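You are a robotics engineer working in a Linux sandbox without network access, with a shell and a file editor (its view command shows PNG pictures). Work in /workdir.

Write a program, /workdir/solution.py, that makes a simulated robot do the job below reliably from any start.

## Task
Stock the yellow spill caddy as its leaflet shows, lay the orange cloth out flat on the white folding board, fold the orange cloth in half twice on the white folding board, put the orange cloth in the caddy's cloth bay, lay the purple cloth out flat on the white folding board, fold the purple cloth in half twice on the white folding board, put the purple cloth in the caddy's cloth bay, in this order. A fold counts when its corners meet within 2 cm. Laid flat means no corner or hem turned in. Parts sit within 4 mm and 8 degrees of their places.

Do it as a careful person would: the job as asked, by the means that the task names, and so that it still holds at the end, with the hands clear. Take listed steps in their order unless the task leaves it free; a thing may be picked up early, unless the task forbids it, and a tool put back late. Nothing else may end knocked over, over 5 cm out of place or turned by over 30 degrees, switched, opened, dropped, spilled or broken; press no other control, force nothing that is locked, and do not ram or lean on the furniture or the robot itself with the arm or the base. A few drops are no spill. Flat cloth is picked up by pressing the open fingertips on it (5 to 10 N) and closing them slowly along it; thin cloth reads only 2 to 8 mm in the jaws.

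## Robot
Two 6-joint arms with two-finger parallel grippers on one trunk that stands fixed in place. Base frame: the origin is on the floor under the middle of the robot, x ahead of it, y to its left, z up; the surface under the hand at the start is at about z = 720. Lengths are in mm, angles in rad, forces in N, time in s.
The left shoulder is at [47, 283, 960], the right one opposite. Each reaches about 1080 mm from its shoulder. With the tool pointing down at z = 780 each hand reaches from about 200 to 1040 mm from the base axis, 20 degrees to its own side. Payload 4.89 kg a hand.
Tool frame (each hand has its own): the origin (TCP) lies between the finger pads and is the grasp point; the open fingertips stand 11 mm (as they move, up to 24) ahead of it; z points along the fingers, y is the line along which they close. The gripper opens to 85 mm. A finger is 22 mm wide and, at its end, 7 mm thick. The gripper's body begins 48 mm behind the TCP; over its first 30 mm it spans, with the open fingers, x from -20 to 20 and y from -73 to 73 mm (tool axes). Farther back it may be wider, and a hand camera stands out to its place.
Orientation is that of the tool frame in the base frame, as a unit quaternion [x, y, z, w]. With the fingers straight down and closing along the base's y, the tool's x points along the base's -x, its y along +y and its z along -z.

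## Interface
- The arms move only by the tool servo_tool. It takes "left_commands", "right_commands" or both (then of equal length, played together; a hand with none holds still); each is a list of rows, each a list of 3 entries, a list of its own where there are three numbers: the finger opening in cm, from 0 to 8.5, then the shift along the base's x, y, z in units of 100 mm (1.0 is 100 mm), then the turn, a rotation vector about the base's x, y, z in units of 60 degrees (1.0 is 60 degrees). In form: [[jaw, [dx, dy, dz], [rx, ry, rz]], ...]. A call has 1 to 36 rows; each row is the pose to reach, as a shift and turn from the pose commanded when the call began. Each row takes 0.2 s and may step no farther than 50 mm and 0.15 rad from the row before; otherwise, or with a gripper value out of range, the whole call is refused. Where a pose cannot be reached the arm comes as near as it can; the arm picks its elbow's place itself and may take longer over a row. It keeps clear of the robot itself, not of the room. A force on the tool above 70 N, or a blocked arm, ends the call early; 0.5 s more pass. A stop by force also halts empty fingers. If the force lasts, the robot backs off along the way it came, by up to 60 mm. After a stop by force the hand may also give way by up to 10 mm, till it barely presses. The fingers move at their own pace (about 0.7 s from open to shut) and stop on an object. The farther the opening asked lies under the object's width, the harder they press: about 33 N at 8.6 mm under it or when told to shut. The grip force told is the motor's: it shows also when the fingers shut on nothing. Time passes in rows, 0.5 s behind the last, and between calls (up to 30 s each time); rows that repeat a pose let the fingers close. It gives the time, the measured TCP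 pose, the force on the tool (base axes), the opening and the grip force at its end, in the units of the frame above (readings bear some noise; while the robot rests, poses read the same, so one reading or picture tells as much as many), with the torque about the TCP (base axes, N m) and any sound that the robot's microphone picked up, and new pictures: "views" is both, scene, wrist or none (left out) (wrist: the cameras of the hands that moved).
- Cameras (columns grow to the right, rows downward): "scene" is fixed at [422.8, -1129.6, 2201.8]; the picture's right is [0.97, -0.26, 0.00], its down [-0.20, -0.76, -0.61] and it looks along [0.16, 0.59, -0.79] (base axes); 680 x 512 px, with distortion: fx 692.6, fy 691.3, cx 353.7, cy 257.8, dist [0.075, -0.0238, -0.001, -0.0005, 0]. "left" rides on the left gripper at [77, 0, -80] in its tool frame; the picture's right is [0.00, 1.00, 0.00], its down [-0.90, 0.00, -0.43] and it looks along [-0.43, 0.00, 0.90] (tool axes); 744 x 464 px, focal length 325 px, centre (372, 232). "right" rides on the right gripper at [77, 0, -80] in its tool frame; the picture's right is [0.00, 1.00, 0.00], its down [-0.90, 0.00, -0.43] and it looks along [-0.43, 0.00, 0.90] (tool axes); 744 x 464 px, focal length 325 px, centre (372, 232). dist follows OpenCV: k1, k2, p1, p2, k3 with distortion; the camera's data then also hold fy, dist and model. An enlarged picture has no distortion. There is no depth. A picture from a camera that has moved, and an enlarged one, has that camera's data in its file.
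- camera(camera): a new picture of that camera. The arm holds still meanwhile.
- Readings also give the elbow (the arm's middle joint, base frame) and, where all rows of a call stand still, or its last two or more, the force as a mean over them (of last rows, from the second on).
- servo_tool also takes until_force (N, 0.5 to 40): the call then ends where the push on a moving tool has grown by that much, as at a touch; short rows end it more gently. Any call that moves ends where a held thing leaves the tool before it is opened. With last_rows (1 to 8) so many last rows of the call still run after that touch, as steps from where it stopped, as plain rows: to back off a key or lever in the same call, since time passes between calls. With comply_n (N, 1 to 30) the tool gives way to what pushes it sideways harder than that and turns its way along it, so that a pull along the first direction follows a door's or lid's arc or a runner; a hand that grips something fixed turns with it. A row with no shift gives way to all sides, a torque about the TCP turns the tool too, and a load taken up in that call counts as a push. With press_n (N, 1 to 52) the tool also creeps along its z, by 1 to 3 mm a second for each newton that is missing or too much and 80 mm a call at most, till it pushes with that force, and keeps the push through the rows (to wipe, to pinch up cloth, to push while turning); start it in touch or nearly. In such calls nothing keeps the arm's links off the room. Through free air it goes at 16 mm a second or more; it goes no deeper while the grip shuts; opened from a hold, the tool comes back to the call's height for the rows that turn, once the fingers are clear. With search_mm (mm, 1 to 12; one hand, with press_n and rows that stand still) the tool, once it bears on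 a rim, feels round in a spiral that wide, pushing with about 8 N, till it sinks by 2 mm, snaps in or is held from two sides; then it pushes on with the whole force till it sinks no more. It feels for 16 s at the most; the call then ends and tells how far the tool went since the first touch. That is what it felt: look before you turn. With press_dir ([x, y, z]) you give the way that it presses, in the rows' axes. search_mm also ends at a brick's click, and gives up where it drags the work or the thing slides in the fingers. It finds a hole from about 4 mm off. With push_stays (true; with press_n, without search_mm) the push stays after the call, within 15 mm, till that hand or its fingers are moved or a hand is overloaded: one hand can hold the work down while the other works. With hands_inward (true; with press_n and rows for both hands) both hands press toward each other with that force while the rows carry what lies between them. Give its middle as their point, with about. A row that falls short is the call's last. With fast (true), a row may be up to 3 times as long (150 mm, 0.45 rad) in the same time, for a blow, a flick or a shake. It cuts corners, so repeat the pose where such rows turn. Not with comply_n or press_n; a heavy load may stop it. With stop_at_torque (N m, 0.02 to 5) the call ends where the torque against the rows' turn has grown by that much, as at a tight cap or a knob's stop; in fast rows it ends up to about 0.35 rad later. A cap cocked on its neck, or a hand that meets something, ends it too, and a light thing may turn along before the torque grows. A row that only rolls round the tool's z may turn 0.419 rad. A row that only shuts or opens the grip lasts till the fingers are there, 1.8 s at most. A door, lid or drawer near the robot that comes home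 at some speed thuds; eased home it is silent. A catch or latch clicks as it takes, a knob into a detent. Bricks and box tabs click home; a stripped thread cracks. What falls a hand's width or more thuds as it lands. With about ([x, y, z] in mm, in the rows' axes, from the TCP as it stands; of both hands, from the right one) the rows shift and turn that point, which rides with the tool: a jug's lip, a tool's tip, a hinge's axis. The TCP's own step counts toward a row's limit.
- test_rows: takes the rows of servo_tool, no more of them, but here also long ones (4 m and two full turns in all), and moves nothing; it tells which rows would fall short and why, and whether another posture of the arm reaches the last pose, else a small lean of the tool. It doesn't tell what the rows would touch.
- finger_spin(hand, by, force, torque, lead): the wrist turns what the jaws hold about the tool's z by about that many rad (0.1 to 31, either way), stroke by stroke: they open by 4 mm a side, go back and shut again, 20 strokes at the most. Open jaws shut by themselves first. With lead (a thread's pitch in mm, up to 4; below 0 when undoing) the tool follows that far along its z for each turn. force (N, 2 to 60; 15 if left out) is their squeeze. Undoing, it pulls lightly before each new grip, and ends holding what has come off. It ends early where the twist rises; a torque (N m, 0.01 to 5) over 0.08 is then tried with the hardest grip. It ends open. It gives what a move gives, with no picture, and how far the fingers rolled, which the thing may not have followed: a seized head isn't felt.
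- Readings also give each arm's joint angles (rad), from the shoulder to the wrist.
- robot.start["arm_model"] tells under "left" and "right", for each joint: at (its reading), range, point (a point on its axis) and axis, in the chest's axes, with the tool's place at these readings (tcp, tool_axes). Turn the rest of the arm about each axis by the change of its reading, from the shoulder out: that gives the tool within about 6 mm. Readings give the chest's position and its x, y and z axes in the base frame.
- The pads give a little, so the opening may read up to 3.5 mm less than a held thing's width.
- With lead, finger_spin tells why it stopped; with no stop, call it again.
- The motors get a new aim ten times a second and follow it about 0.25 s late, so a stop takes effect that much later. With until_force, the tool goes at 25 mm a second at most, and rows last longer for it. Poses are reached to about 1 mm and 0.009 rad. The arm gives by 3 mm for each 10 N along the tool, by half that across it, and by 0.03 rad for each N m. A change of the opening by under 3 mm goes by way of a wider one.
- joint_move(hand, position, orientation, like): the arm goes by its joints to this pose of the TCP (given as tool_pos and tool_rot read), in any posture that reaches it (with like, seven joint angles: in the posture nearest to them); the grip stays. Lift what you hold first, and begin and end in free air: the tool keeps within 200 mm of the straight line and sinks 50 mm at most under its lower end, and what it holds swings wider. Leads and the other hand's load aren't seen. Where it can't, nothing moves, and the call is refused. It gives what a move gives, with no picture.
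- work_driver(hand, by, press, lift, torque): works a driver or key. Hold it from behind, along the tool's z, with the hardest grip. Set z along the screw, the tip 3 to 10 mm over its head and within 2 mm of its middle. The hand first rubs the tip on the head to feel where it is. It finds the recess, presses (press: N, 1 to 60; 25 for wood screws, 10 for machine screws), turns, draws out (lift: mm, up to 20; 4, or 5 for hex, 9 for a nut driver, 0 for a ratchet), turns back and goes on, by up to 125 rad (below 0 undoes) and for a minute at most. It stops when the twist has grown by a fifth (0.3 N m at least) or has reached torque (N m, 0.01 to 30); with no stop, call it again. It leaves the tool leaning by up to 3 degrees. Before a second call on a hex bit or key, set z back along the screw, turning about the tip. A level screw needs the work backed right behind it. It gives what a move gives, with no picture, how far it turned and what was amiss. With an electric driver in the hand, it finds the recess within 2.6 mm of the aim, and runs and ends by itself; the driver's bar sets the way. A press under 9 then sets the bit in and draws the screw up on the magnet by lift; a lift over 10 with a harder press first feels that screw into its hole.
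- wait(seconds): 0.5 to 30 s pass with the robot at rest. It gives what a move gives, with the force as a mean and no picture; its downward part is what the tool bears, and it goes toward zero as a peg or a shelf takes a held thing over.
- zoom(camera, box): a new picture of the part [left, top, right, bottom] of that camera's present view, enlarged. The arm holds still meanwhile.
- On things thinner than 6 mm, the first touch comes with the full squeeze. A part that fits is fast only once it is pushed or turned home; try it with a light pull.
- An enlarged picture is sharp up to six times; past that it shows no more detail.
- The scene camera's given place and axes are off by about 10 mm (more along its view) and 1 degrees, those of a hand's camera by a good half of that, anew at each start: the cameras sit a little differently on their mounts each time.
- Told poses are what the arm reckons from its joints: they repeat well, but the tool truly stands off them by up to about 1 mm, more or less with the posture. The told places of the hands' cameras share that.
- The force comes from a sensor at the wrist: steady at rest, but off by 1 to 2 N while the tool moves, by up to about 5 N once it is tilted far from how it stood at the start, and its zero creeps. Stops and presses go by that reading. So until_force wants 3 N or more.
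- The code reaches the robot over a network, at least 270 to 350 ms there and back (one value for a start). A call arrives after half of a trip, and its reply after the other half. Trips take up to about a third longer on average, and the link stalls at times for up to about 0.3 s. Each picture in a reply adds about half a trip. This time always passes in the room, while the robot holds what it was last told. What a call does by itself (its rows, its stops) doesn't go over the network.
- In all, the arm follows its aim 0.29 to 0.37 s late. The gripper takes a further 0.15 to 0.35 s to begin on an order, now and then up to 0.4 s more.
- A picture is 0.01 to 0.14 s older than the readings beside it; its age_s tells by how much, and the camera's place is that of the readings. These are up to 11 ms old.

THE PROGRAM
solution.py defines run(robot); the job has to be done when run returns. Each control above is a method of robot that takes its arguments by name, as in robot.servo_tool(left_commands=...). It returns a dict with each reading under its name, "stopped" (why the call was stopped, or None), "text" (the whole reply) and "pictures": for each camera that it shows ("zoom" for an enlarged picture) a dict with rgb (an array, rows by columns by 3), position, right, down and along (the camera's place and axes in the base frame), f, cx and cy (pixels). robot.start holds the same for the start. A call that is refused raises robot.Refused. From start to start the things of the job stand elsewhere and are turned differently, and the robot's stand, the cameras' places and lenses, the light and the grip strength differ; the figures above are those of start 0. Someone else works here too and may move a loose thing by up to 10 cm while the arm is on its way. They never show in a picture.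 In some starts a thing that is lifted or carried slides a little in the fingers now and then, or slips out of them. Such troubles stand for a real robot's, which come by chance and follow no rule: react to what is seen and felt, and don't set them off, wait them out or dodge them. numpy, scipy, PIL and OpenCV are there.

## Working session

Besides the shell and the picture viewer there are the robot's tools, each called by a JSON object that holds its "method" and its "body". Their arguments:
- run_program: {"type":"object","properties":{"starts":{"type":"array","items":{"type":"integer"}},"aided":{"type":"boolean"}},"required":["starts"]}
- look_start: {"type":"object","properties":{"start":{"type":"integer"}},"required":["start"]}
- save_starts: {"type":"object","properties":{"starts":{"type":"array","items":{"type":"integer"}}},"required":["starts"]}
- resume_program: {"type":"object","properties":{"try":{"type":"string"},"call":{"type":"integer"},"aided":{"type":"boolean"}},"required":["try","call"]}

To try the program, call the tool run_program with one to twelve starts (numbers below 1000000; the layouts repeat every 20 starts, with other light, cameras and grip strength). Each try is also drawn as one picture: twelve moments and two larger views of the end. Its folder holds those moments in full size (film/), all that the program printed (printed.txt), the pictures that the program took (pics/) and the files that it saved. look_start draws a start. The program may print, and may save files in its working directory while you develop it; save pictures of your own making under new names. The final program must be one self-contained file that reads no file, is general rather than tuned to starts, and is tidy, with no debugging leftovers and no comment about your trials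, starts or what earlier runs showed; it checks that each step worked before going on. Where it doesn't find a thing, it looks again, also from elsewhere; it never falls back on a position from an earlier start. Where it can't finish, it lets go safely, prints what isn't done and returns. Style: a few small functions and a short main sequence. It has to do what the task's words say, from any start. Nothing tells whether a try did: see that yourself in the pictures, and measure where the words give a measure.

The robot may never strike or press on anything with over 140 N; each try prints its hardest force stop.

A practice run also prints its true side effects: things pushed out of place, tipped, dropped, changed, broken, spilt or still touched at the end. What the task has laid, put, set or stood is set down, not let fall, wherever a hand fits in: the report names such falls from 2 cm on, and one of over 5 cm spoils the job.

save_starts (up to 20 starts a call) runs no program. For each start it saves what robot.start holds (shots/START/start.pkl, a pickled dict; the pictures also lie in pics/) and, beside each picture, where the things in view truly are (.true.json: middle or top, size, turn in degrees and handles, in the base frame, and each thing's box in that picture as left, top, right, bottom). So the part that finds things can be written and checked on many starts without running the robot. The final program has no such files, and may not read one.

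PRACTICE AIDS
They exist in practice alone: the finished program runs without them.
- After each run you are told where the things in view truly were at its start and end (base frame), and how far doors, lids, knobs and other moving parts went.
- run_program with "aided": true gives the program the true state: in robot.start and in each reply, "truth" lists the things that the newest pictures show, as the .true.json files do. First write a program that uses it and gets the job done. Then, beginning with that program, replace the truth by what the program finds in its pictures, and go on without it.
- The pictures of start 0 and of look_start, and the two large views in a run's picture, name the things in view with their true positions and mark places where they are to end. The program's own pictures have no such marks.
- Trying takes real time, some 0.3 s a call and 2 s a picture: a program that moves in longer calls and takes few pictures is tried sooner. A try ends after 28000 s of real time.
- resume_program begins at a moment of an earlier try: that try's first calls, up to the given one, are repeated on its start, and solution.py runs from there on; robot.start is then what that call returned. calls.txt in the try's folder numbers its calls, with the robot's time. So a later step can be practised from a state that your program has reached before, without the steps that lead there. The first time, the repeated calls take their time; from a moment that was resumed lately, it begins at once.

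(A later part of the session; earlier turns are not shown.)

```bash
cd /workdir; cat > lib0.py <<'EOF'
import numpy as np, cv2
from scipy.spatial.transform import Rotation as Rot
DOWN = Rot.from_quat([0, 1, 0, 0])
def ori(yaw=0, tilt=0, tilt_dir=0):
    """fingers down, turned by yaw (deg) about z, then tip leaning toward tilt_dir"""
    a = np.radians(tilt_dir)
    ax = np.array([np.sin(a), -np.cos(a), 0])
    return Rot.from_rotvec(ax*np.radians(tilt)) * Rot.from_euler('z', yaw, degrees=True) * DOWN
class Arms:
    def __init__(s, robot):
        s.r = robot; s.last = robot.start
        s.pos = {h: np.array(robot.start[h+'_tool_pos']) for h in ('left','right')}
        s.rot = {h: Rot.from_quat(robot.start[h+'_tool_rot']) for h in ('left','right')}
        s.jaw = {h: robot.start[h+'_grip_width'] for h in ('left','right')}
    def go(s, step=45, turn=0.14, hold=0, views='none', **kw):
        goals = {h: kw.pop(h) for h in ('left','right') if h in kw}
        n = 1; G = {}
        for h,(p,R,j) in goals.items():
            p = s.pos[h] if p is None else np.array(p,float); R = s.rot[h] if R is None else R
            j = s.jaw[h] if j is None else j
            G[h] = (p,R,min(j,85))
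            n = max(n, int(np.ceil(np.linalg.norm(p-s.pos[h])/step)), int(np.ceil((R*s.rot[h].inv()).magnitude()/turn)))
        cmd = {}
        for h,(p,R,j) in G.items():
            d = (p-s.pos[h])/100; w = (R*s.rot[h].inv()).as_rotvec()/np.radians(60)
            cmd[h+'_commands'] = [[j/10, (d*min(i,n)/n).tolist(), (w*min(i,n)/n).tolist()] for i in range(1,n+1+hold)]
        if views!='none': kw['views']=views
        r = s.r.servo_tool(**cmd, **kw)
        for h,(p,R,j) in G.items():
            s.pos[h], s.rot[h], s.jaw[h] = p,R,j
            if r['stopped']:
                s.pos[h] = np.array(r[h+'_tool_pos']); s.rot[h]=Rot.from_quat(r[h+'_tool_rot'])
        s.last = r
        return r
EOF
cat > solution.py <<'EOF'
import sys; sys.path.insert(0,'/workdir')
EOF
cat lib0.py > solution.py; cat >> solution.py <<'EOF'
def run(robot):
    A = Arms(robot)
    r = A.go(left=([800,320,950], ori(0,-25,0), 85), right=([800,-300,1000], ori(0,-25,0),85), views='wrist')
    print(r['text'])
    r = A.go(left=([720,320,880], ori(0,-25,0), 85), right=([850,-50,1000], ori(0,35,0),85), views='both')
    print(r['text'])
    r = robot.zoom(camera='right', box=[172,30,572,330]); print(r['text']); print({k:v for k,v in r['pictures']['zoom'].items() if k!='rgb'}, r['pictures']['zoom']['rgb'].shape)
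    r = robot.zoom(camera='scene', box=[410,90,580,300])
    r = robot.zoom(camera='left', box=[222,80,522,330])
    r = A.go(left=([920,320,880], ori(0,-25,0), 85), views='wrist')
    print(r['text'])
EOF
```

```text
(no output)
```

{"method": "run_program", "body": {"starts": [0], "aided": true}}

```text
start 0: the program ran to its end; ended at 9 s after 6 calls; force stops 0; side effects: none; picture: runs/003_start0/film.png
truly, at the start (base frame, mm): spill caddy middle [798.0, -406.0, 735.0], turned -102.0 degrees; granule shaker middle [936.0, -196.0, 772.0], turned -97.0 degrees; degreaser bottle middle [741.0, -199.0, 767.0], turned -84.0 degrees; glove tube middle [620.0, -204.0, 762.0], turned -105.0 degrees; waste bag tube middle [879.0, -211.0, 762.0], turned -90.0 degrees; test strip tube middle [834.0, -180.0, 755.0], turned -93.0 degrees; bag tie tube middle [692.0, -209.0, 757.0], turned -108.0 degrees; orange cloth middle [704.0, 321.0, 736.0], its own corners [[745.0, 402.0, 721.0], [621.0, 398.0, 721.0], [648.0, 230.0, 724.0], [787.0, 245.0, 747.0]], 34% lying open; white folding board top [785.0, 30.0, 723.0], turned -90.0 degrees; caddy's cloth bay top [805.0, -376.0, 724.0], turned -102.0 degrees; purple cloth middle [919.0, 318.0, 733.0], its own corners [[958.0, 425.0, 732.0], [866.0, 414.0, 721.0], [864.0, 229.0, 721.0], [1009.0, 255.0, 721.0]], 34% lying open
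truly, at the end (base frame, mm): spill caddy middle [798.0, -406.0, 735.0], turned -102.0 degrees; granule shaker middle [936.0, -196.0, 772.0], turned -97.0 degrees; degreaser bottle middle [741.0, -199.0, 767.0], turned -84.0 degrees; glove tube middle [620.0, -204.0, 762.0], turned -105.0 degrees; waste bag tube middle [879.0, -211.0, 762.0], turned -90.0 degrees; test strip tube middle [834.0, -180.0, 755.0], turned -93.0 degrees; bag tie tube middle [692.0, -209.0, 757.0], turned -108.0 degrees; orange cloth middle [704.0, 321.0, 736.0], its own corners [[745.0, 402.0, 721.0], [621.0, 398.0, 721.0], [648.0, 230.0, 724.0], [787.0, 245.0, 747.0]], 34% lying open; white folding board top [785.0, 30.0, 723.0], turned -90.0 degrees; caddy's cloth bay top [805.0, -376.0, 724.0], turned -102.0 degrees; purple cloth middle [919.0, 318.0, 733.0], its own corners [[958.0, 425.0, 732.0], [866.0, 414.0, 721.0], [864.0, 229.0, 721.0], [1009.0, 255.0, 721.0]], 34% lying open; spill kit leaflet middle [1116.0, -14.0, 853.0], turned -81.0 degrees
, -0.215]
right_force: [-1.1, 0.4, 0.0]
right_torque: [-0.06, -0.13, 0.02]
right_grip_width: 85.3
right_finger_force: 0.1
right_joint angles: [-0.016, 1.04, 0.0, 0.305, 0.915, 1.581, -0.014]
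right_elbow: [426.9, -418.9, 1175.0]
left joints allow a turn about the tool's z of: [2.967, -2.967]
right joints allow a turn about the tool's z of: [2.967, -2.967]
chest position: [0.0, 0.2, 960.0]
chest axes: [[1.0, 0.0, 0.0], [0.0, 1.0, -0.0001], [0.0, 0.0001, 1.0]]
time: 5.0
left_tool_pos: [719.7, 320.5, 880.2]
left_tool_rot: [0.0, 0.976, 0.002, -0.216]
left_force: [1.4, 0.1, -1.2]
left_torque: [0.03, 0.24, -0.02]
left_grip_width: 85.3
left_finger_force: 0.1
left_joint angles: [-0.044, 0.764, 0.0, 1.129, 1.459, 1.595, -0.038]
left_elbow: [354.1, 426.2, 1267.0]
right_tool_pos: [850.2, -49.9, 1000.3]
right_tool_rot: [0.001, 0.954, 0.001, 0.3]
right_force: [-0.8, -1.2, 0.8]
right_torque: [0.13, -0.04, 0.11]
right_grip_width: 85.3
right_finger_force: 0.0
right_joint angles: [0.337, 0.733, 0.0, 1.18, 2.498, 1.761, 0.283]
right_elbow: [325.9, -318.9, 1275.9]
left joints allow a turn about the tool's z of: [2.967, -2.967]
right joints allow a turn about the tool's z of: [2.793, -3.316]
chest position: [0.0, 0.2, 960.0]
chest axes: [[1.0, 0.0001, 0.0], [-0.0001, 1.0, -0.0001], [0.0, 0.0001, 1.0]]
1.55 times; it has an f, cx and cy of its own
{'position': array([ 741. ,  -49.8, 1022. ]), 'right': array([0.0031, 1.    , 0.0031]), 'down': array([ 0.4921, -0.0042,  0.8705]), 'along': array([ 0.8705, -0.0011, -0.4921]), 'f': 502.0, 'cx': 372.0, 'cy': 312.4, 'age_s': 0.034} (464, 744, 3)
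time: 9.1
left_tool_pos: [850.4, 320.2, 879.7]
left_tool_rot: [0.0, 0.977, 0.002, -0.215]
left_force: [1.2, 0.1, -1.2]
left_torque: [-0.01, 0.21, 0.0]
left_grip_width: 85.3
left_finger_force: 0.1
left_joint angles: [-0.037, 1.33, 0.0, 0.037, 0.934, 1.592, -0.031]
left_elbow: [473.0, 428.1, 1061.9]
left hand out of reach, approached as far as the arm can: row 4 (row 4: joint 3 at its end (1 is at the shoulder); short by 30.0 mm and 0.0 rad)
right_tool_pos: [849.9, -49.9, 1000.3]
right_tool_rot: [0.001, 0.954, 0.001, 0.301]
right_force: [-1.0, -1.0, 0.6]
right_torque: [0.08, -0.07, 0.08]
right_grip_width: 85.3
right_finger_force: 0.0
right_joint angles: [0.337, 0.733, 0.0, 1.183, 2.501, 1.761, 0.283]
right_elbow: [326.1, -320.0, 1275.9]
left joints allow a turn about the tool's z of: [2.967, -2.967]
chest position: [0.1, 0.1, 960.0]
chest axes: [[1.0, 0.0, 0.0], [0.0, 1.0, 0.0], [0.0, 0.0, 1.0]]
```

```bash
cd /workdir; ls -R runs/003_start0; cat runs/003_start0/calls.txt; grep -h -o '"name": "spill kit leaflet"[^}]*}' runs/003_start0/pics/*.json | head -2
```

```text
runs/003_start0:
calls.txt
film
film.png
pics
printed.txt
solution.py

runs/003_start0/film:
00_0s.png
01_0s.png
02_0s.png
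03_5s.png
04_5s.png
05_5s.png
06_5s.png
07_5s.png
08_5s.png
09_9s.png
10_9s.png
11_9s.png

runs/003_start0/pics:
000_left.json
000_left.png
000_right.json
000_right.png
000_scene.json
000_scene.png
001_left.json
001_left.png
001_right.json
001_right.png
002_left.json
002_left.png
002_right.json
002_right.png
002_scene.json
002_scene.png
003_zoom.json
003_zoom.png
004_zoom.json
004_zoom.png
005_zoom.json
005_zoom.png
006_left.json
006_left.png
1 2.0 s servo_tool
2 5.0 s servo_tool
3 5.9 s zoom
4 6.4 s zoom
5 6.9 s zoom
6 9.1 s servo_tool
```

View /workdir/runs/003_start0/pics/003_zoom.png

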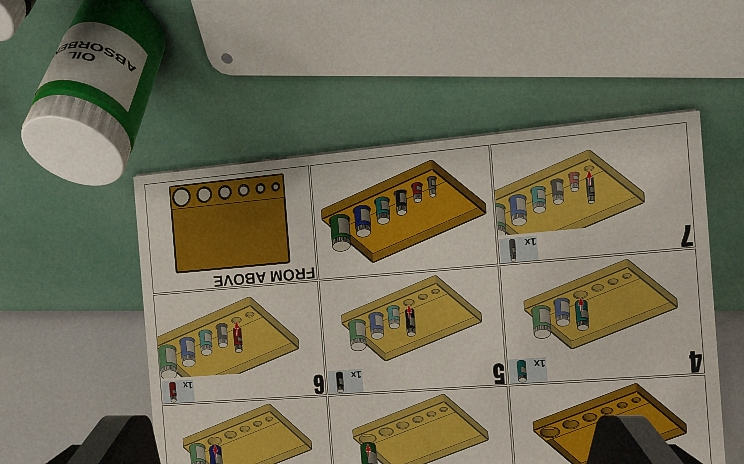

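View /workdir/runs/003_start0/pics/004_zoom.png

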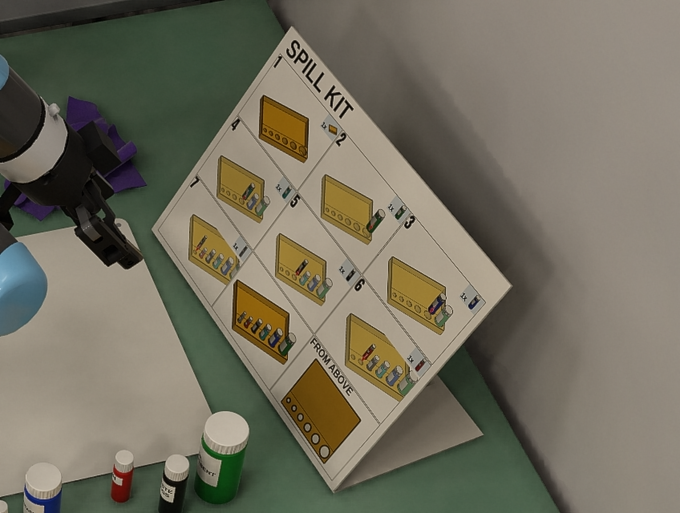

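View /workdir/runs/003_start0/pics/002_left.png

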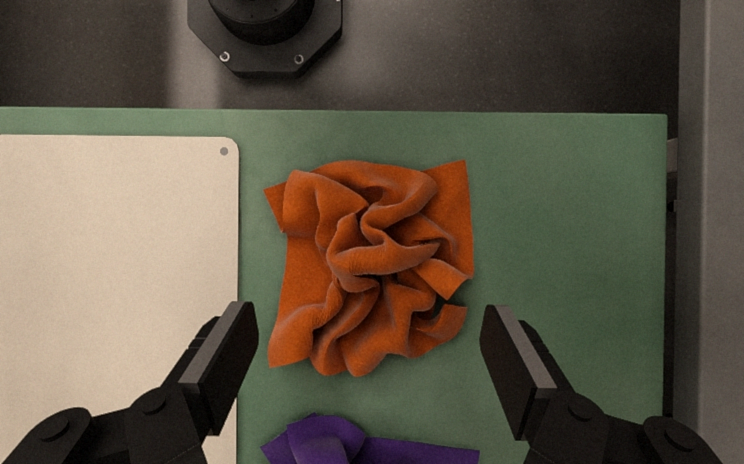

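View /workdir/runs/003_start0/pics/006_left.png

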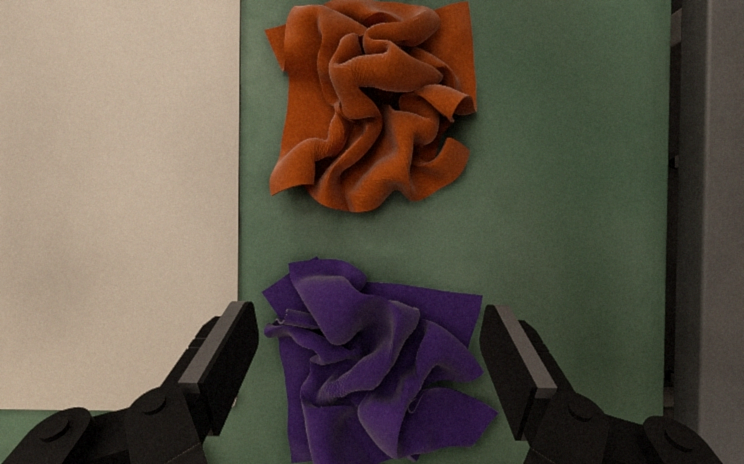

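View /workdir/runs/003_start0/pics/001_right.png

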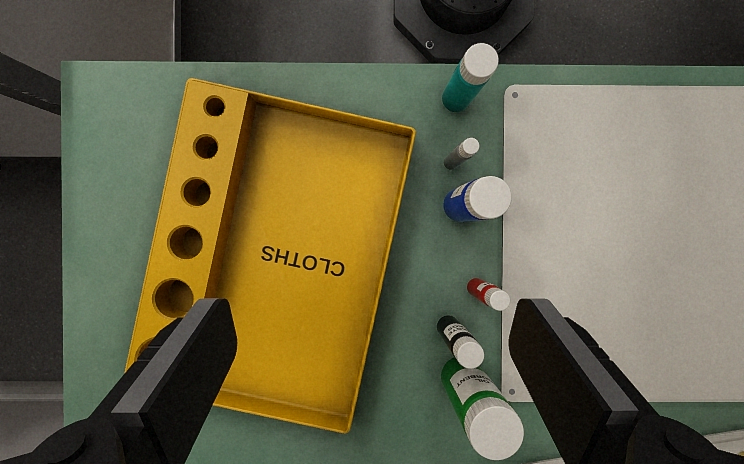

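View /workdir/runs/003_start0/film.png

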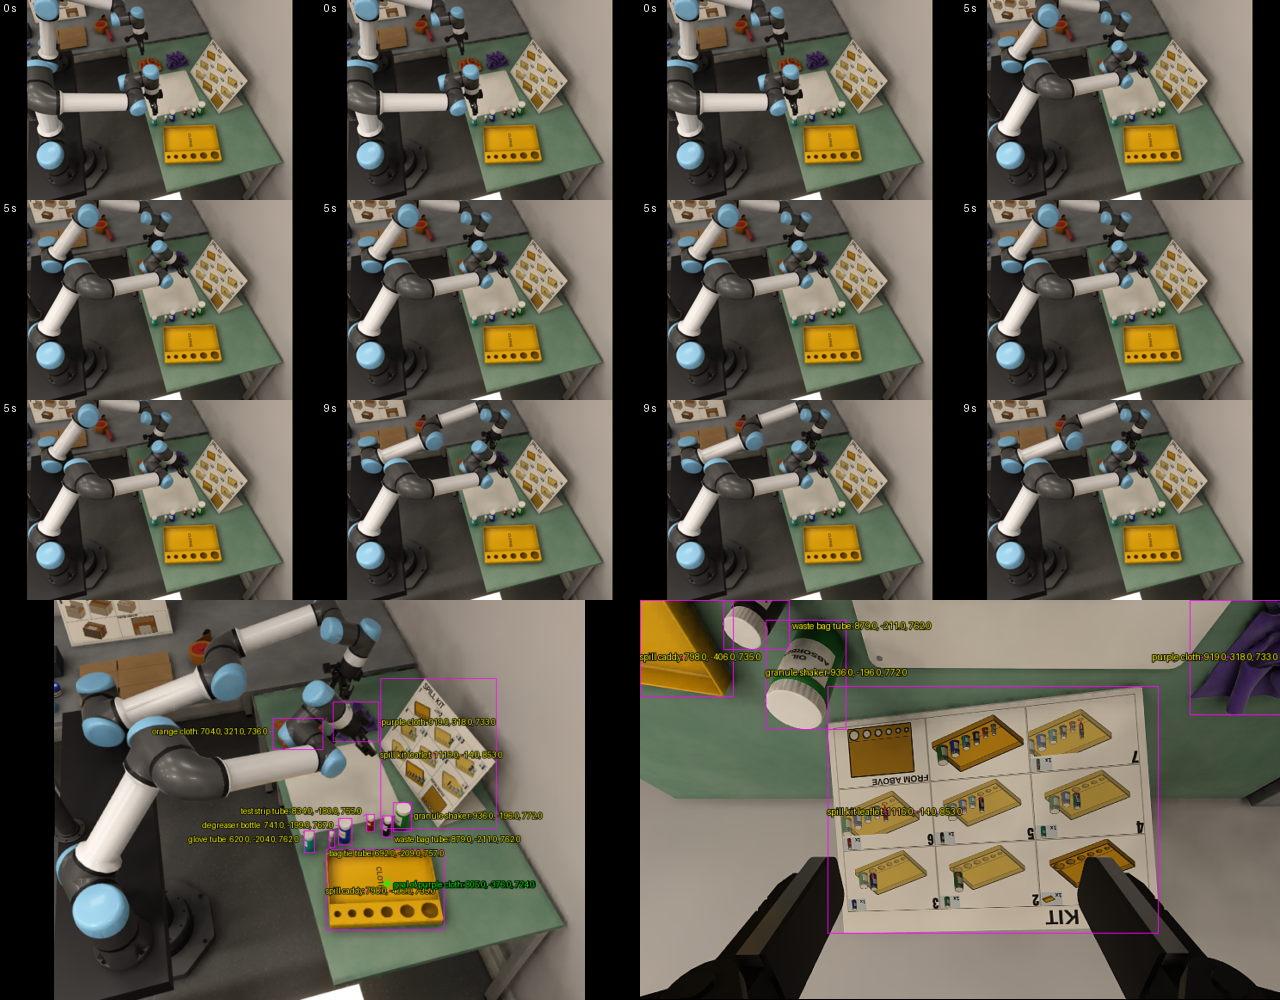

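```bash
cd /workdir; python3 -c "
import cv2, numpy as np
ims=[np.vstack([cv2.resize(cv2.imread(f'shots/{i}/pics/000_{h}.png'),None,fx=.5,fy=.5,interpolation=cv2.INTER_AREA) for h in ('left','right')]) for i in range(1,11)]
cv2.imwrite('tmp/m0.png',np.vstack([np.hstack(ims[:5]),np.hstack(ims[5:])]))
"
```

```text
(no output)
```

View /workdir/tmp/m0.png

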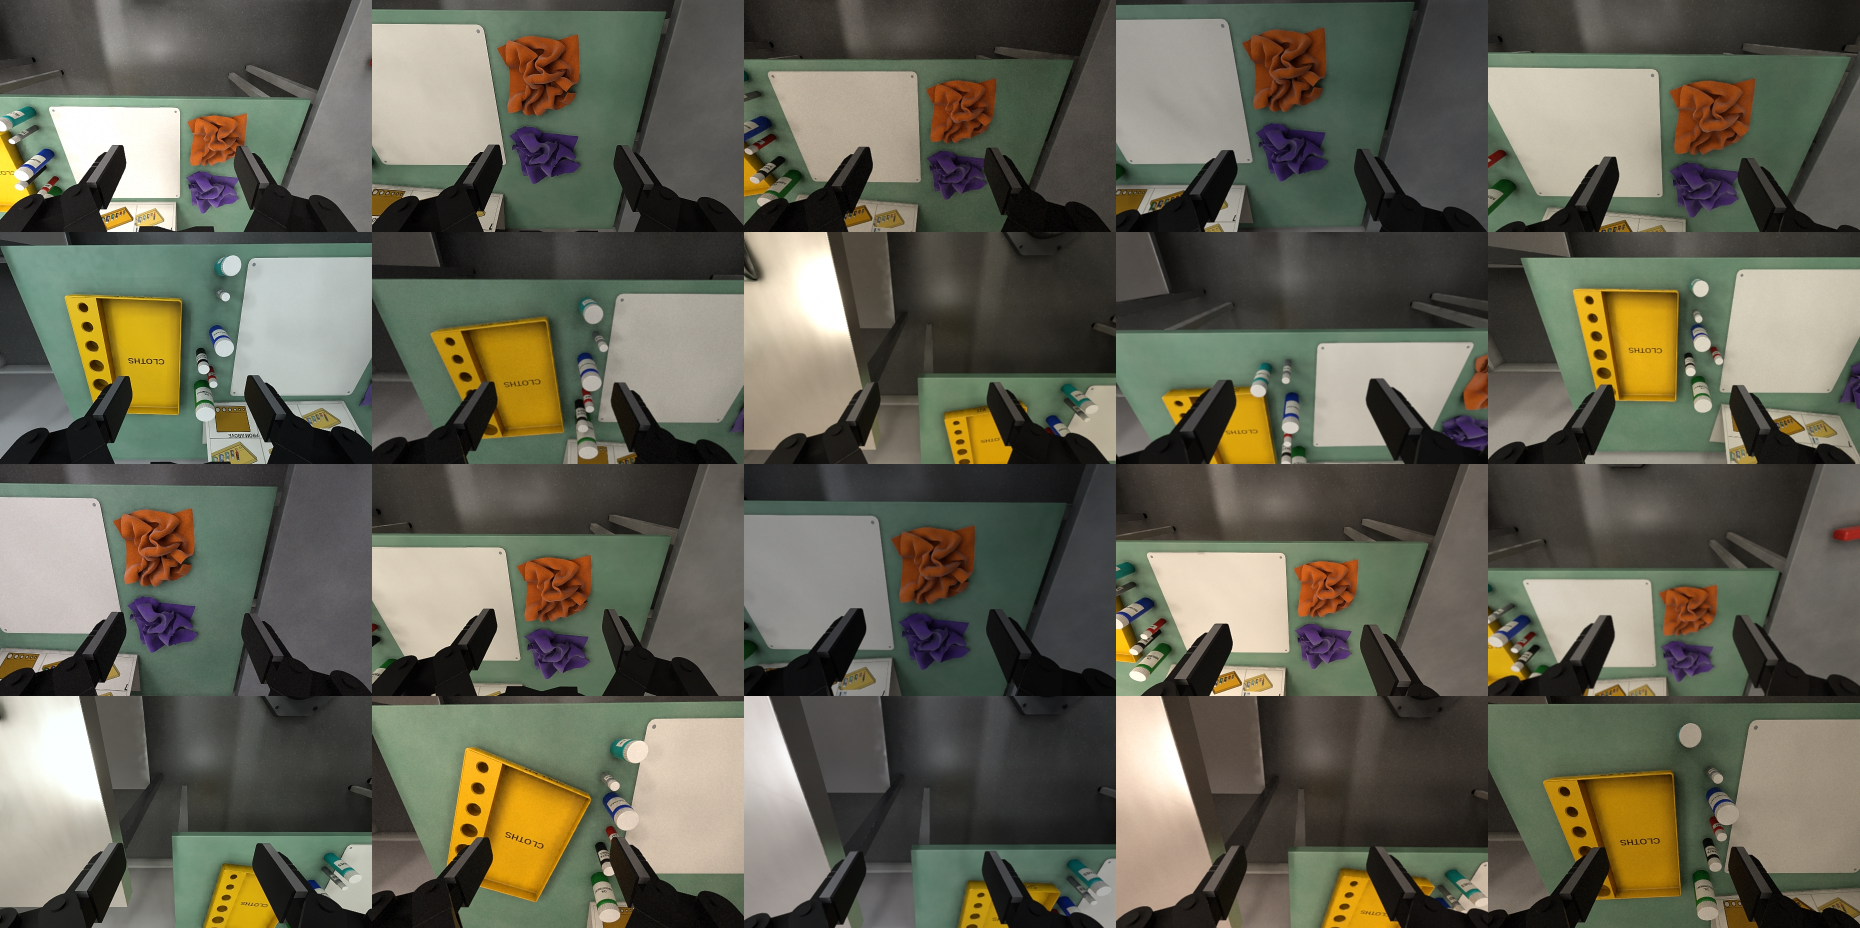

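```bash
cd /workdir; cat lib0.py > solution.py; cat >> solution.py <<'EOF'
def run(robot):
    A = Arms(robot)
    r = A.go(left=([700,250,950], ori(0), 85), right=([880,-30,1000], ori(0,35,0),85))
    robot.zoom(camera='right', box=[300,120,480,230])
    robot.zoom(camera='right', box=[340,120,420,170])
    r = A.go(left=([700,170,800], ori(0), 85), right=([700,-70,850], ori(0),85))
    for j in (85,60,40,25,10,0):
        A.go(left=([700,170,760], ori(0), j), right=([700,-70,760], ori(0),j),hold=3)
        for h in ('left','right'):
            p=A.pos[h].copy(); p[2]=725
            r=A.go(**{h:(p,None,j)}, step=3, until_force=4)
            r2=robot.wait(seconds=0.5)
            print(j,h,r[h+'_tool_pos'],r[h+'_force'],r2[h+'_tool_pos'],r2[h+'_force'],r[h+'_grip_width'],r['stopped'],r['time'])
        if j in (85,25,0):
            robot.camera(camera='left');robot.camera(camera='right')
    print(r['text'])
    A.go(left=([700,170,800], ori(0), 85), right=([700,-70,800], ori(90),85))
    robot.zoom(camera='scene', box=[280,170,420,300])
    robot.camera(camera='right')
EOF
```

```text
(no output)
```

{"method": "run_program", "body": {"starts": [0]}}

```text
start 0: the program ran to its end; ended at 72 s after 43 calls; force stops 0; side effects: none; picture: runs/004_start0/film.png
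truly, at the start (base frame, mm): spill caddy middle [798.0, -406.0, 735.0], turned -102.0 degrees; granule shaker middle [936.0, -196.0, 772.0], turned -97.0 degrees; degreaser bottle middle [741.0, -199.0, 767.0], turned -84.0 degrees; glove tube middle [620.0, -204.0, 762.0], turned -105.0 degrees; waste bag tube middle [879.0, -211.0, 762.0], turned -90.0 degrees; test strip tube middle [834.0, -180.0, 755.0], turned -93.0 degrees; bag tie tube middle [692.0, -209.0, 757.0], turned -108.0 degrees; orange cloth middle [704.0, 321.0, 736.0], its own corners [[745.0, 402.0, 721.0], [621.0, 398.0, 721.0], [648.0, 230.0, 724.0], [787.0, 245.0, 747.0]], 34% lying open; white folding board top [785.0, 30.0, 723.0], turned -90.0 degrees; caddy's cloth bay top [805.0, -376.0, 724.0], turned -102.0 degrees; purple cloth middle [919.0, 318.0, 733.0], its own corners [[958.0, 425.0, 732.0], [866.0, 414.0, 721.0], [864.0, 229.0, 721.0], [1009.0, 255.0, 721.0]], 34% lying open
truly, at the end (base frame, mm): spill caddy middle [798.0, -406.0, 735.0], turned -102.0 degrees; granule shaker middle [936.0, -196.0, 772.0], turned -97.0 degrees; degreaser bottle middle [741.0, -199.0, 767.0], turned -84.0 degrees; glove tube middle [620.0, -204.0, 762.0], turned -105.0 degrees; waste bag tube middle [879.0, -211.0, 762.0], turned -90.0 degrees; test strip tube middle [834.0, -180.0, 755.0], turned -93.0 degrees; bag tie tube middle [692.0, -209.0, 757.0], turned -108.0 degrees; orange cloth middle [704.0, 321.0, 736.0], its own corners [[745.0, 402.0, 721.0], [621.0, 398.0, 721.0], [648.0, 230.0, 724.0], [787.0, 245.0, 747.0]], 34% lying open; white folding board top [785.0, 30.0, 723.0], turned -90.0 degrees; caddy's cloth bay top [805.0, -376.0, 724.0], turned -102.0 degrees;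 purple cloth middle [919.0, 318.0, 733.0], its own corners [[958.0, 425.0, 732.0], [866.0, 414.0, 721.0], [864.0, 229.0, 721.0], [1009.0, 255.0, 721.0]], 34% lying open; spill kit leaflet middle [1116.0, -14.0, 853.0], turned -81.0 degrees
far along as the tool got 37.2
25 left [700.5, 169.7, 746.5] [0.3, -0.3, 0.3] [700.6, 169.7, 746.5] [0.1, -0.3, -0.1] 25.1 stopped in row 7 (left hand): the force on the tool changed by as much as was asked; the commanded pose now lies on the row's line, as far along as the tool got 42.6
25 right [699.6, -69.6, 747.0] [0.1, -0.6, 1.3] [699.6, -69.5, 747.0] [-0.2, -0.3, 0.7] 25.1 stopped in row 7 (right hand): the force on the tool changed by as much as was asked; the commanded pose now lies on the row's line, as far along as the tool got 46.2
10 left [699.7, 170.1, 746.7] [-0.3, -0.3, 0.5] [699.7, 170.1, 746.7] [-0.2, -0.5, 0.1] 10.5 stopped in row 7 (left hand): the force on the tool changed by as much as was asked; the commanded pose now lies on the row's line, as far along as the tool got 52.6
10 right [699.9, -69.6, 747.5] [-0.2, -0.6, 0.8] [699.8, -69.5, 747.5] [-0.3, 0.0, 0.6] 10.0 stopped in row 6 (right hand): the force on the tool changed by as much as was asked; the commanded pose now lies on the row's line, as far along as the tool got 56.1
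0 left [700.0, 170.0, 746.3] [0.0, 0.1, 0.6] [700.0, 170.0, 746.3] [0.2, -0.1, 0.1] 0.0 stopped in row 7 (left hand): the force on the tool changed by as much as was asked; the commanded pose now lies on the row's line, as far along as the tool got 61.6
0 right [699.7, -69.5, 747.1] [0.0, -0.2, 1.0] [699.7, -69.5, 747.1] [-0.3, -0.4, 0.7] 0.0 stopped in row 6 (right hand): the force on the tool changed by as much as was asked; the commanded pose now lies on the row's line, as far along as the tool got 65.1
time: 65.1
left_tool_pos: [700.0, 170.0, 746.3]
left_tool_rot: [0.001, 1.0, 0.0, -0.001]
left_force: [0.0, -0.2, -0.1]
left_torque: [0.05, 0.0, 0.0]
left_grip_width: 0.0
left_finger_force: 24.0
left_joint angles: [0.176, 0.771, 0.0, 1.583, 2.351, 1.571, 0.175]
left_elbow: [350.0, 361.0, 1265.1]
right_tool_pos: [699.7, -69.5, 747.1]
right_tool_rot: [-0.001, 1.0, -0.001, 0.001]
right_force: [0.0, -0.2, 1.0]
right_torque: [0.01, -0.02, 0.02]
right_grip_width: 0.0
right_finger_force: 24.4
right_joint angles: [0.318, 0.845, 0.0, 1.428, 2.272, 1.573, 0.314]
right_elbow: [360.0, -314.0, 1241.9]
right joints allow a turn about the tool's z of: [2.618, -3.316]
chest position: [0.0, 0.1, 960.0]
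chest axes: [[1.0, 0.0, 0.0], [0.0, 1.0, 0.0], [0.0, 0.0, 1.0]]
stopped in row 6 (right hand): the force on the tool changed by as much as was asked; the commanded pose now lies on the row's line, as far along as the tool got
```

```bash
cd /workdir; cut -c1-150 runs/004_start0/printed.txt | head -14; ls runs/004_start0/pics/*.png; cat > mont.py <<'EOF'
import sys,cv2,numpy as np,os
def mont(files,out,cols=3,w=620):
    ims=[]
    for f in files:
        im=cv2.imread(f); h=int(w*464/744)
        s=min(w/im.shape[1],h/im.shape[0]); im=cv2.resize(im,None,fx=s,fy=s,interpolation=cv2.INTER_AREA)
        c=np.zeros((h,w,3),np.uint8); c[:im.shape[0],:im.shape[1]]=im[:h,:w]
        cv2.putText(c,os.path.basename(f)[:-4],(3,14),0,0.5,(0,255,255),1); ims.append(c)
    while len(ims)%cols: ims.append(np.zeros_like(ims[0]))
    cv2.imwrite(out,np.vstack([np.hstack(ims[i:i+cols]) for i in range(0,len(ims),cols)]))
if __name__=='__main__':
    mont(sys.argv[3:],'/workdir/tmp/m.png',int(sys.argv[1]),int(sys.argv[2]))
EOF
python3 mont.py 3 620 $(ls runs/004_start0/pics/*.png | grep -v 000_)
```

```text
85 left [700.1, 169.8, 733.3] [0.1, 0.2, 0.4] [700.0, 169.7, 733.3] [0.3, -0.1, 0.2] 85.3 stopped in row 11 (left hand): the force on the tool changed
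85 right [700.5, -69.9, 734.1] [-0.2, -0.1, 1.0] [700.5, -69.7, 734.2] [-0.1, -0.2, 0.7] 85.3 stopped in row 11 (right hand): the force on the tool ch
60 left [700.0, 169.9, 741.3] [0.2, 0.1, 0.4] [699.9, 169.9, 741.3] [-0.2, -0.3, 0.0] 60.5 stopped in row 9 (left hand): the force on the tool changed
60 right [700.2, -69.7, 741.8] [-0.1, -0.7, 1.2] [700.2, -69.6, 741.8] [-0.4, -0.4, 0.9] 60.5 stopped in row 8 (right hand): the force on the tool cha
40 left [700.4, 169.9, 745.1] [0.3, -0.2, 0.9] [700.4, 169.9, 745.1] [0.7, 0.0, 0.1] 40.5 stopped in row 8 (left hand): the force on the tool changed 
40 right [700.0, -69.6, 745.6] [0.3, -0.4, 1.2] [700.0, -69.6, 745.6] [0.2, -0.4, 0.8] 40.5 stopped in row 7 (right hand): the force on the tool chang
25 left [700.5, 169.7, 746.5] [0.3, -0.3, 0.3] [700.6, 169.7, 746.5] [0.1, -0.3, -0.1] 25.1 stopped in row 7 (left hand): the force on the tool change
25 right [699.6, -69.6, 747.0] [0.1, -0.6, 1.3] [699.6, -69.5, 747.0] [-0.2, -0.3, 0.7] 25.1 stopped in row 7 (right hand): the force on the tool chan
10 left [699.7, 170.1, 746.7] [-0.3, -0.3, 0.5] [699.7, 170.1, 746.7] [-0.2, -0.5, 0.1] 10.5 stopped in row 7 (left hand): the force on the tool chang
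10 right [699.9, -69.6, 747.5] [-0.2, -0.6, 0.8] [699.8, -69.5, 747.5] [-0.3, 0.0, 0.6] 10.0 stopped in row 6 (right hand): the force on the tool chan
0 left [700.0, 170.0, 746.3] [0.0, 0.1, 0.6] [700.0, 170.0, 746.3] [0.2, -0.1, 0.1] 0.0 stopped in row 7 (left hand): the force on the tool changed by
0 right [699.7, -69.5, 747.1] [0.0, -0.2, 1.0] [699.7, -69.5, 747.1] [-0.3, -0.4, 0.7] 0.0 stopped in row 6 (right hand): the force on the tool change
time: 65.1
left_tool_pos: [700.0, 170.0, 746.3]
runs/004_start0/pics/000_left.png
runs/004_start0/pics/000_right.png
runs/004_start0/pics/000_scene.png
runs/004_start0/pics/002_zoom.png
runs/004_start0/pics/003_zoom.png
runs/004_start0/pics/013_left.png
runs/004_start0/pics/014_right.png
runs/004_start0/pics/035_left.png
runs/004_start0/pics/036_right.png
runs/004_start0/pics/050_left.png
runs/004_start0/pics/051_right.png
runs/004_start0/pics/054_zoom.png
runs/004_start0/pics/055_right.png
```

View /workdir/tmp/m.png

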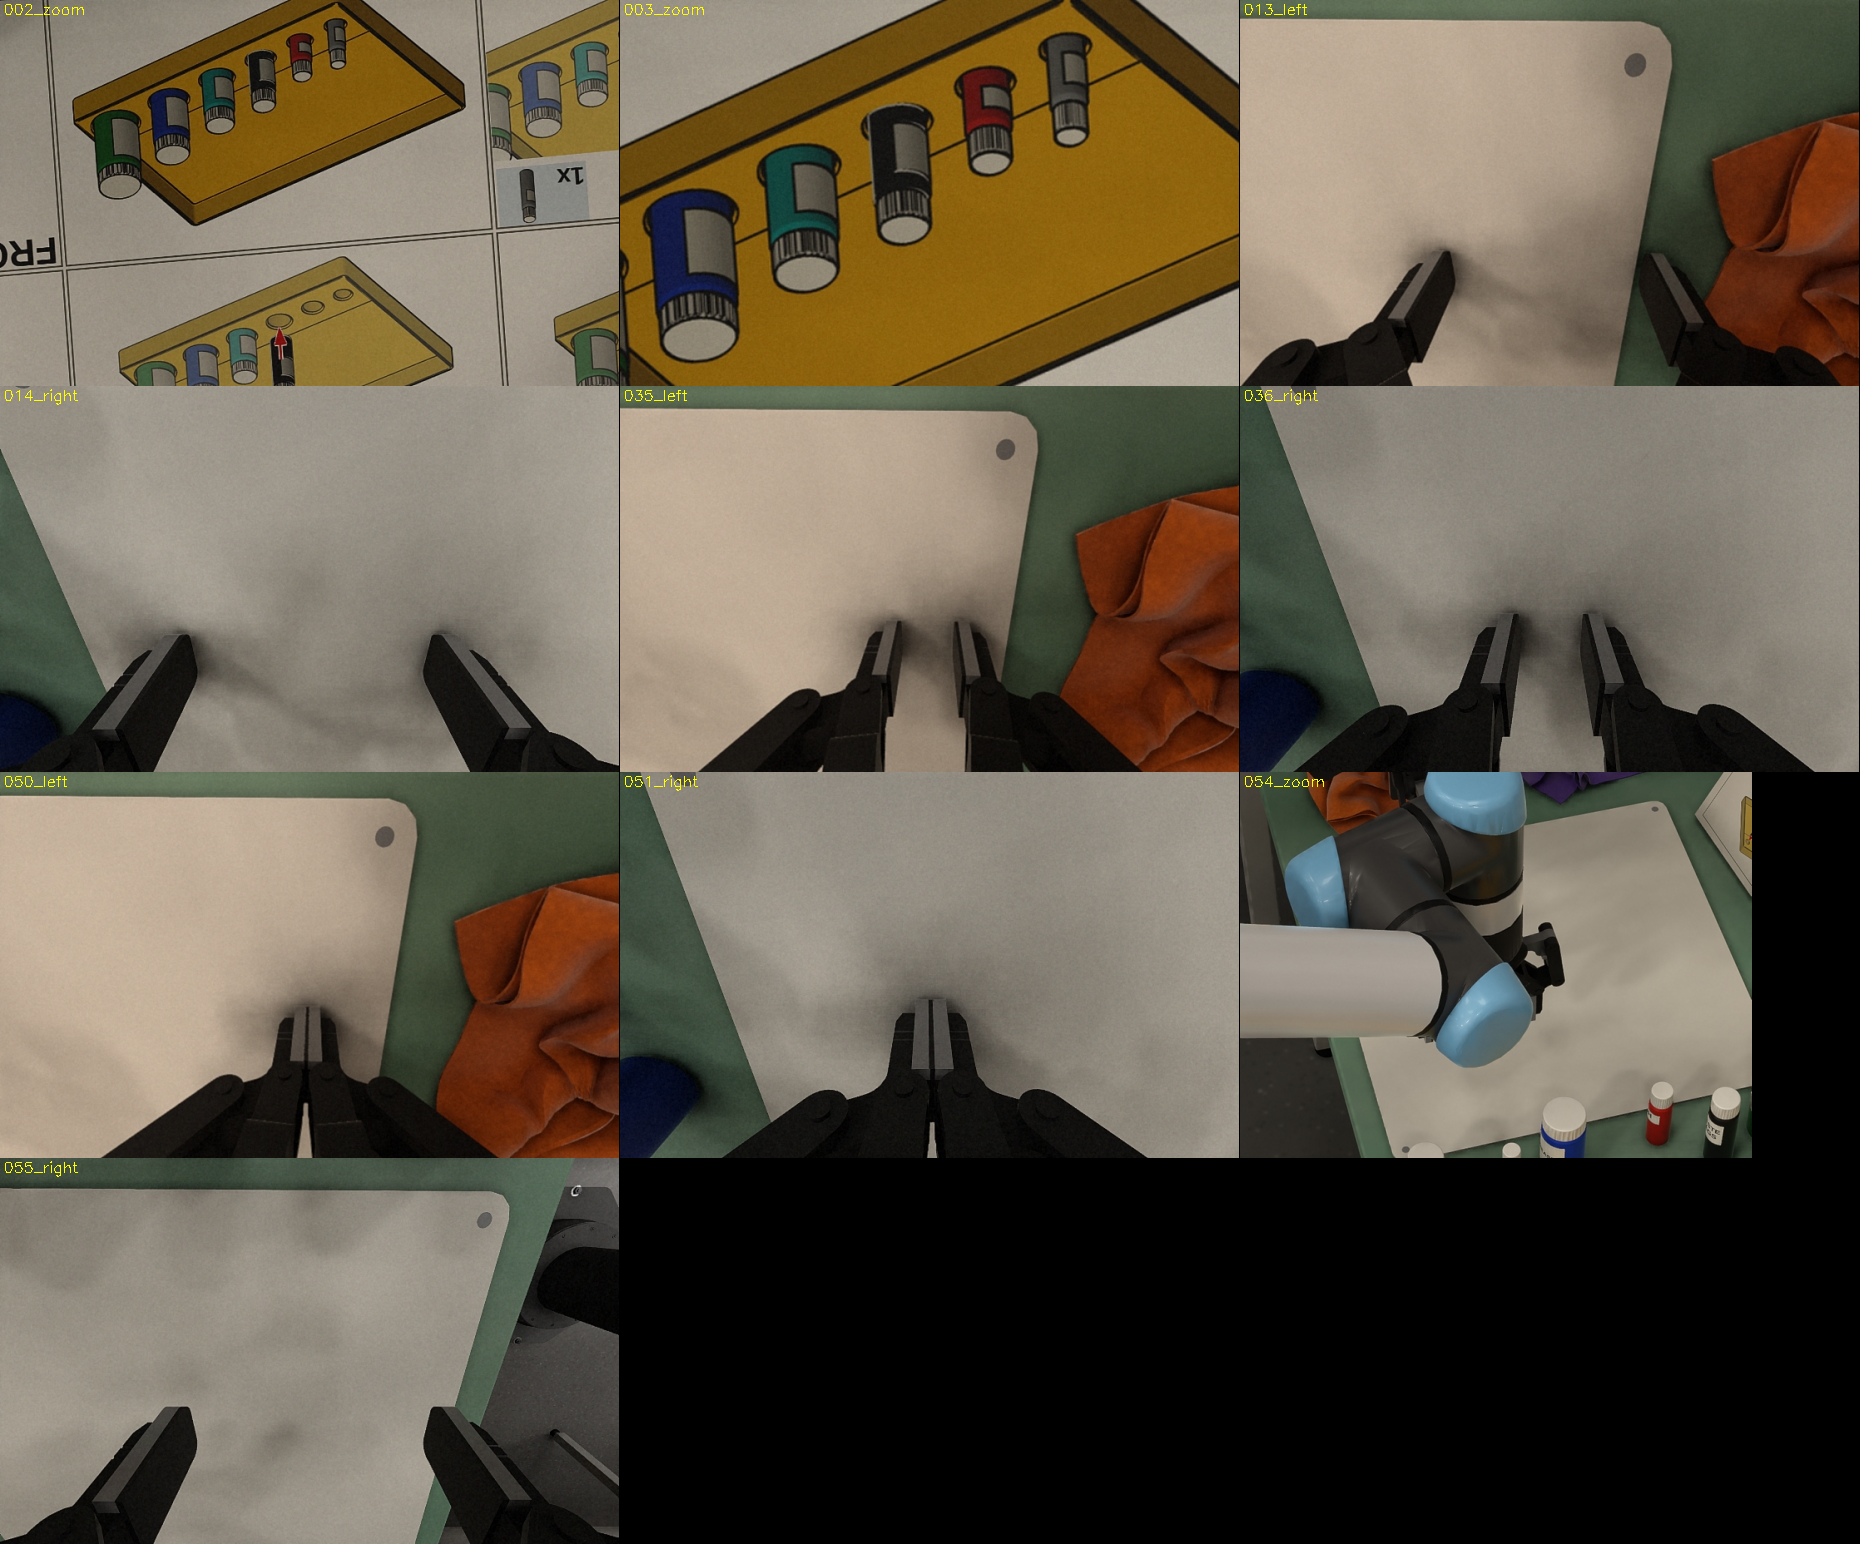

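```bash
cd /workdir; cat > lib1.py <<'EOF'
import numpy as np, cv2, time
from scipy.spatial.transform import Rotation as Rot
DOWN = Rot.from_quat([0, 1, 0, 0])
HANDS=('left','right')
def ori(yaw=0, tilt=0, tilt_dir=0):
    a = np.radians(tilt_dir)
    ax = np.array([np.sin(a), -np.cos(a), 0])
    return Rot.from_rotvec(ax*np.radians(tilt)) * Rot.from_euler('z', yaw, degrees=True) * DOWN
def tip_len(jaw): return float(np.interp(jaw,[0,10,25,40,60,72,85],[23.7,24,23.7,22.3,18.5,15.2,10.7]))
def ceil(x): return max(1,int(np.ceil(x-1e-9)))
class Arms:
    def __init__(s, robot):
        s.r = robot; s.note(robot.start)
        s.jaw = {h: min(85,robot.start[h+'_grip_width']) for h in HANDS}
        for h in HANDS:
            if robot.start[h+'_finger_force']>8: s.jaw[h]=0
    def note(s,r):
        s.last=r
        s.pos = {h: np.array(r[h+'_tool_pos']) for h in HANDS}
        s.rot = {h: Rot.from_quat(r[h+'_tool_rot']) for h in HANDS}
        if 'reach' in r['text'] or 'clear' in r['text']: print('  !',[l for l in r['text'].split('\n') if 'reach' in l or 'clear' in l])
        return r
    def play(s, paths, **kw):
        """paths: hand -> list of (p,R,jaw)"""
        n=len(next(iter(paths.values())))
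        for a in range(0,n,36):
            cmd={h+'_commands':[[j/10,((p-s.pos[h])/100).tolist(),((R*s.rot[h].inv()).as_rotvec()/np.radians(60)).tolist()] for p,R,j in P[a:a+36]] for h,P in paths.items()}
            r=s.note(s.r.servo_tool(**cmd,**kw))
            for h,P in paths.items(): s.jaw[h]=P[a:a+36][-1][2]
            if r['stopped']:
                if 'until_force' not in kw: print('  stopped',r['stopped'])
                break
        return r
    def go(s, step=45, turn=0.14, hold=0, **kw):
        """each hand: (p,R,jaw) or list of those (same count)"""
        goals = {h: kw.pop(h) for h in HANDS if h in kw}
        goals = {h: g if isinstance(g,list) else [g] for h,g in goals.items()}
        cur={h:(s.pos[h],s.rot[h],s.jaw[h]) for h in goals}; paths={h:[] for h in goals}
        for k in range(len(next(iter(goals.values())))):
            G={}; n=1
            for h in goals:
                p,R,j=goals[h][k]; p0,R0,j0=cur[h]
                G[h]=(p0 if p is None else np.array(p,float),R0 if R is None else R,j0 if j is None else j)
                n=max(n,ceil(np.linalg.norm(G[h][0]-p0)/step),ceil((G[h][1]*R0.inv()).magnitude()/turn))
            for h in goals:
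                p,R,j=G[h]; p0,R0,j0=cur[h]; w=(R*R0.inv()).as_rotvec()
                paths[h]+=[(p0+(p-p0)*i/n,Rot.from_rotvec(w*i/n)*R0,j) for i in range(1,n+1)]
            cur=G
        for h in goals: paths[h]+=[cur[h]]*hold
        return s.play(paths,**kw)
    def jaws(s, hands, to, rate=4, pre=0, post=0, **kw):
        n=max(ceil(abs(to-s.jaw[h])/rate) for h in hands)
        return s.play({h:[(s.pos[h],s.rot[h],s.jaw[h])]*pre+[(s.pos[h],s.rot[h],s.jaw[h]+(to-s.jaw[h])*min(i,n)/n) for i in range(1,n+1+post)] for h in hands},**kw)
    def show(s,tag=''):
        r=s.last
        print(tag,'t=%.1f'%r['time'],*['%s p=%s F=%s w=%.1f g=%.0f;'%(h[0],r[h+'_tool_pos'],r[h+'_force'],r[h+'_grip_width'],r[h+'_finger_force']) for h in HANDS], r['stopped'] or '')
    def cloth(s,name,cam='scene',box=None):
        r=s.r.camera(camera=cam) if box is None else s.r.zoom(camera=cam,box=box)
        for t in r.get('truth',[]):
            if t['name'].startswith(name):
                print('   ',{k:(np.array(v).astype(int).tolist() if isinstance(v,list) else v) for k,v in t.items() if k not in('box','name','corners')}); return t
def tcp(tip,R,jaw):
    return np.array(tip,float)-R.apply([0,0,tip_len(jaw)])
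EOF
cat lib1.py > solution.py; cat >> solution.py <<'EOF'
BOX=[230,90,480,310]
def run(robot):
    A = Arms(robot)
    t0=time.time()
    c=np.array([621,398.]); d=np.array([1,-1])/2**.5
    g=c+d*24
    R=ori(-45)
    A.go(left=([*g,790],R,36), right=([600,-400,1000],None,None))
    A.go(left=(tcp([*g,724],R,36),R,36),views='wrist'); A.show('over')
    A.jaws(['left'],36,pre=5,press_n=7); A.show('press')
    A.jaws(['left'],0,rate=4,post=3,press_n=7,views='wrist'); A.show('pinch')
    A.go(left=([*g,790],None,None),step=15,views='wrist'); A.show('lift'); A.cloth('orange',box=BOX)
    A.go(left=([*g,950],None,None),step=25); A.show('lift'); A.cloth('orange',box=BOX)
    A.go(left=([700,150,1180],None,None),step=25,hold=5); A.show('lift'); A.cloth('orange')
    A.go(right=([700,-250,1000],ori(90,65,90),None),views='wrist'); A.cloth('orange')
    print(time.time()-t0)
EOF
```

```text
(no output)
```

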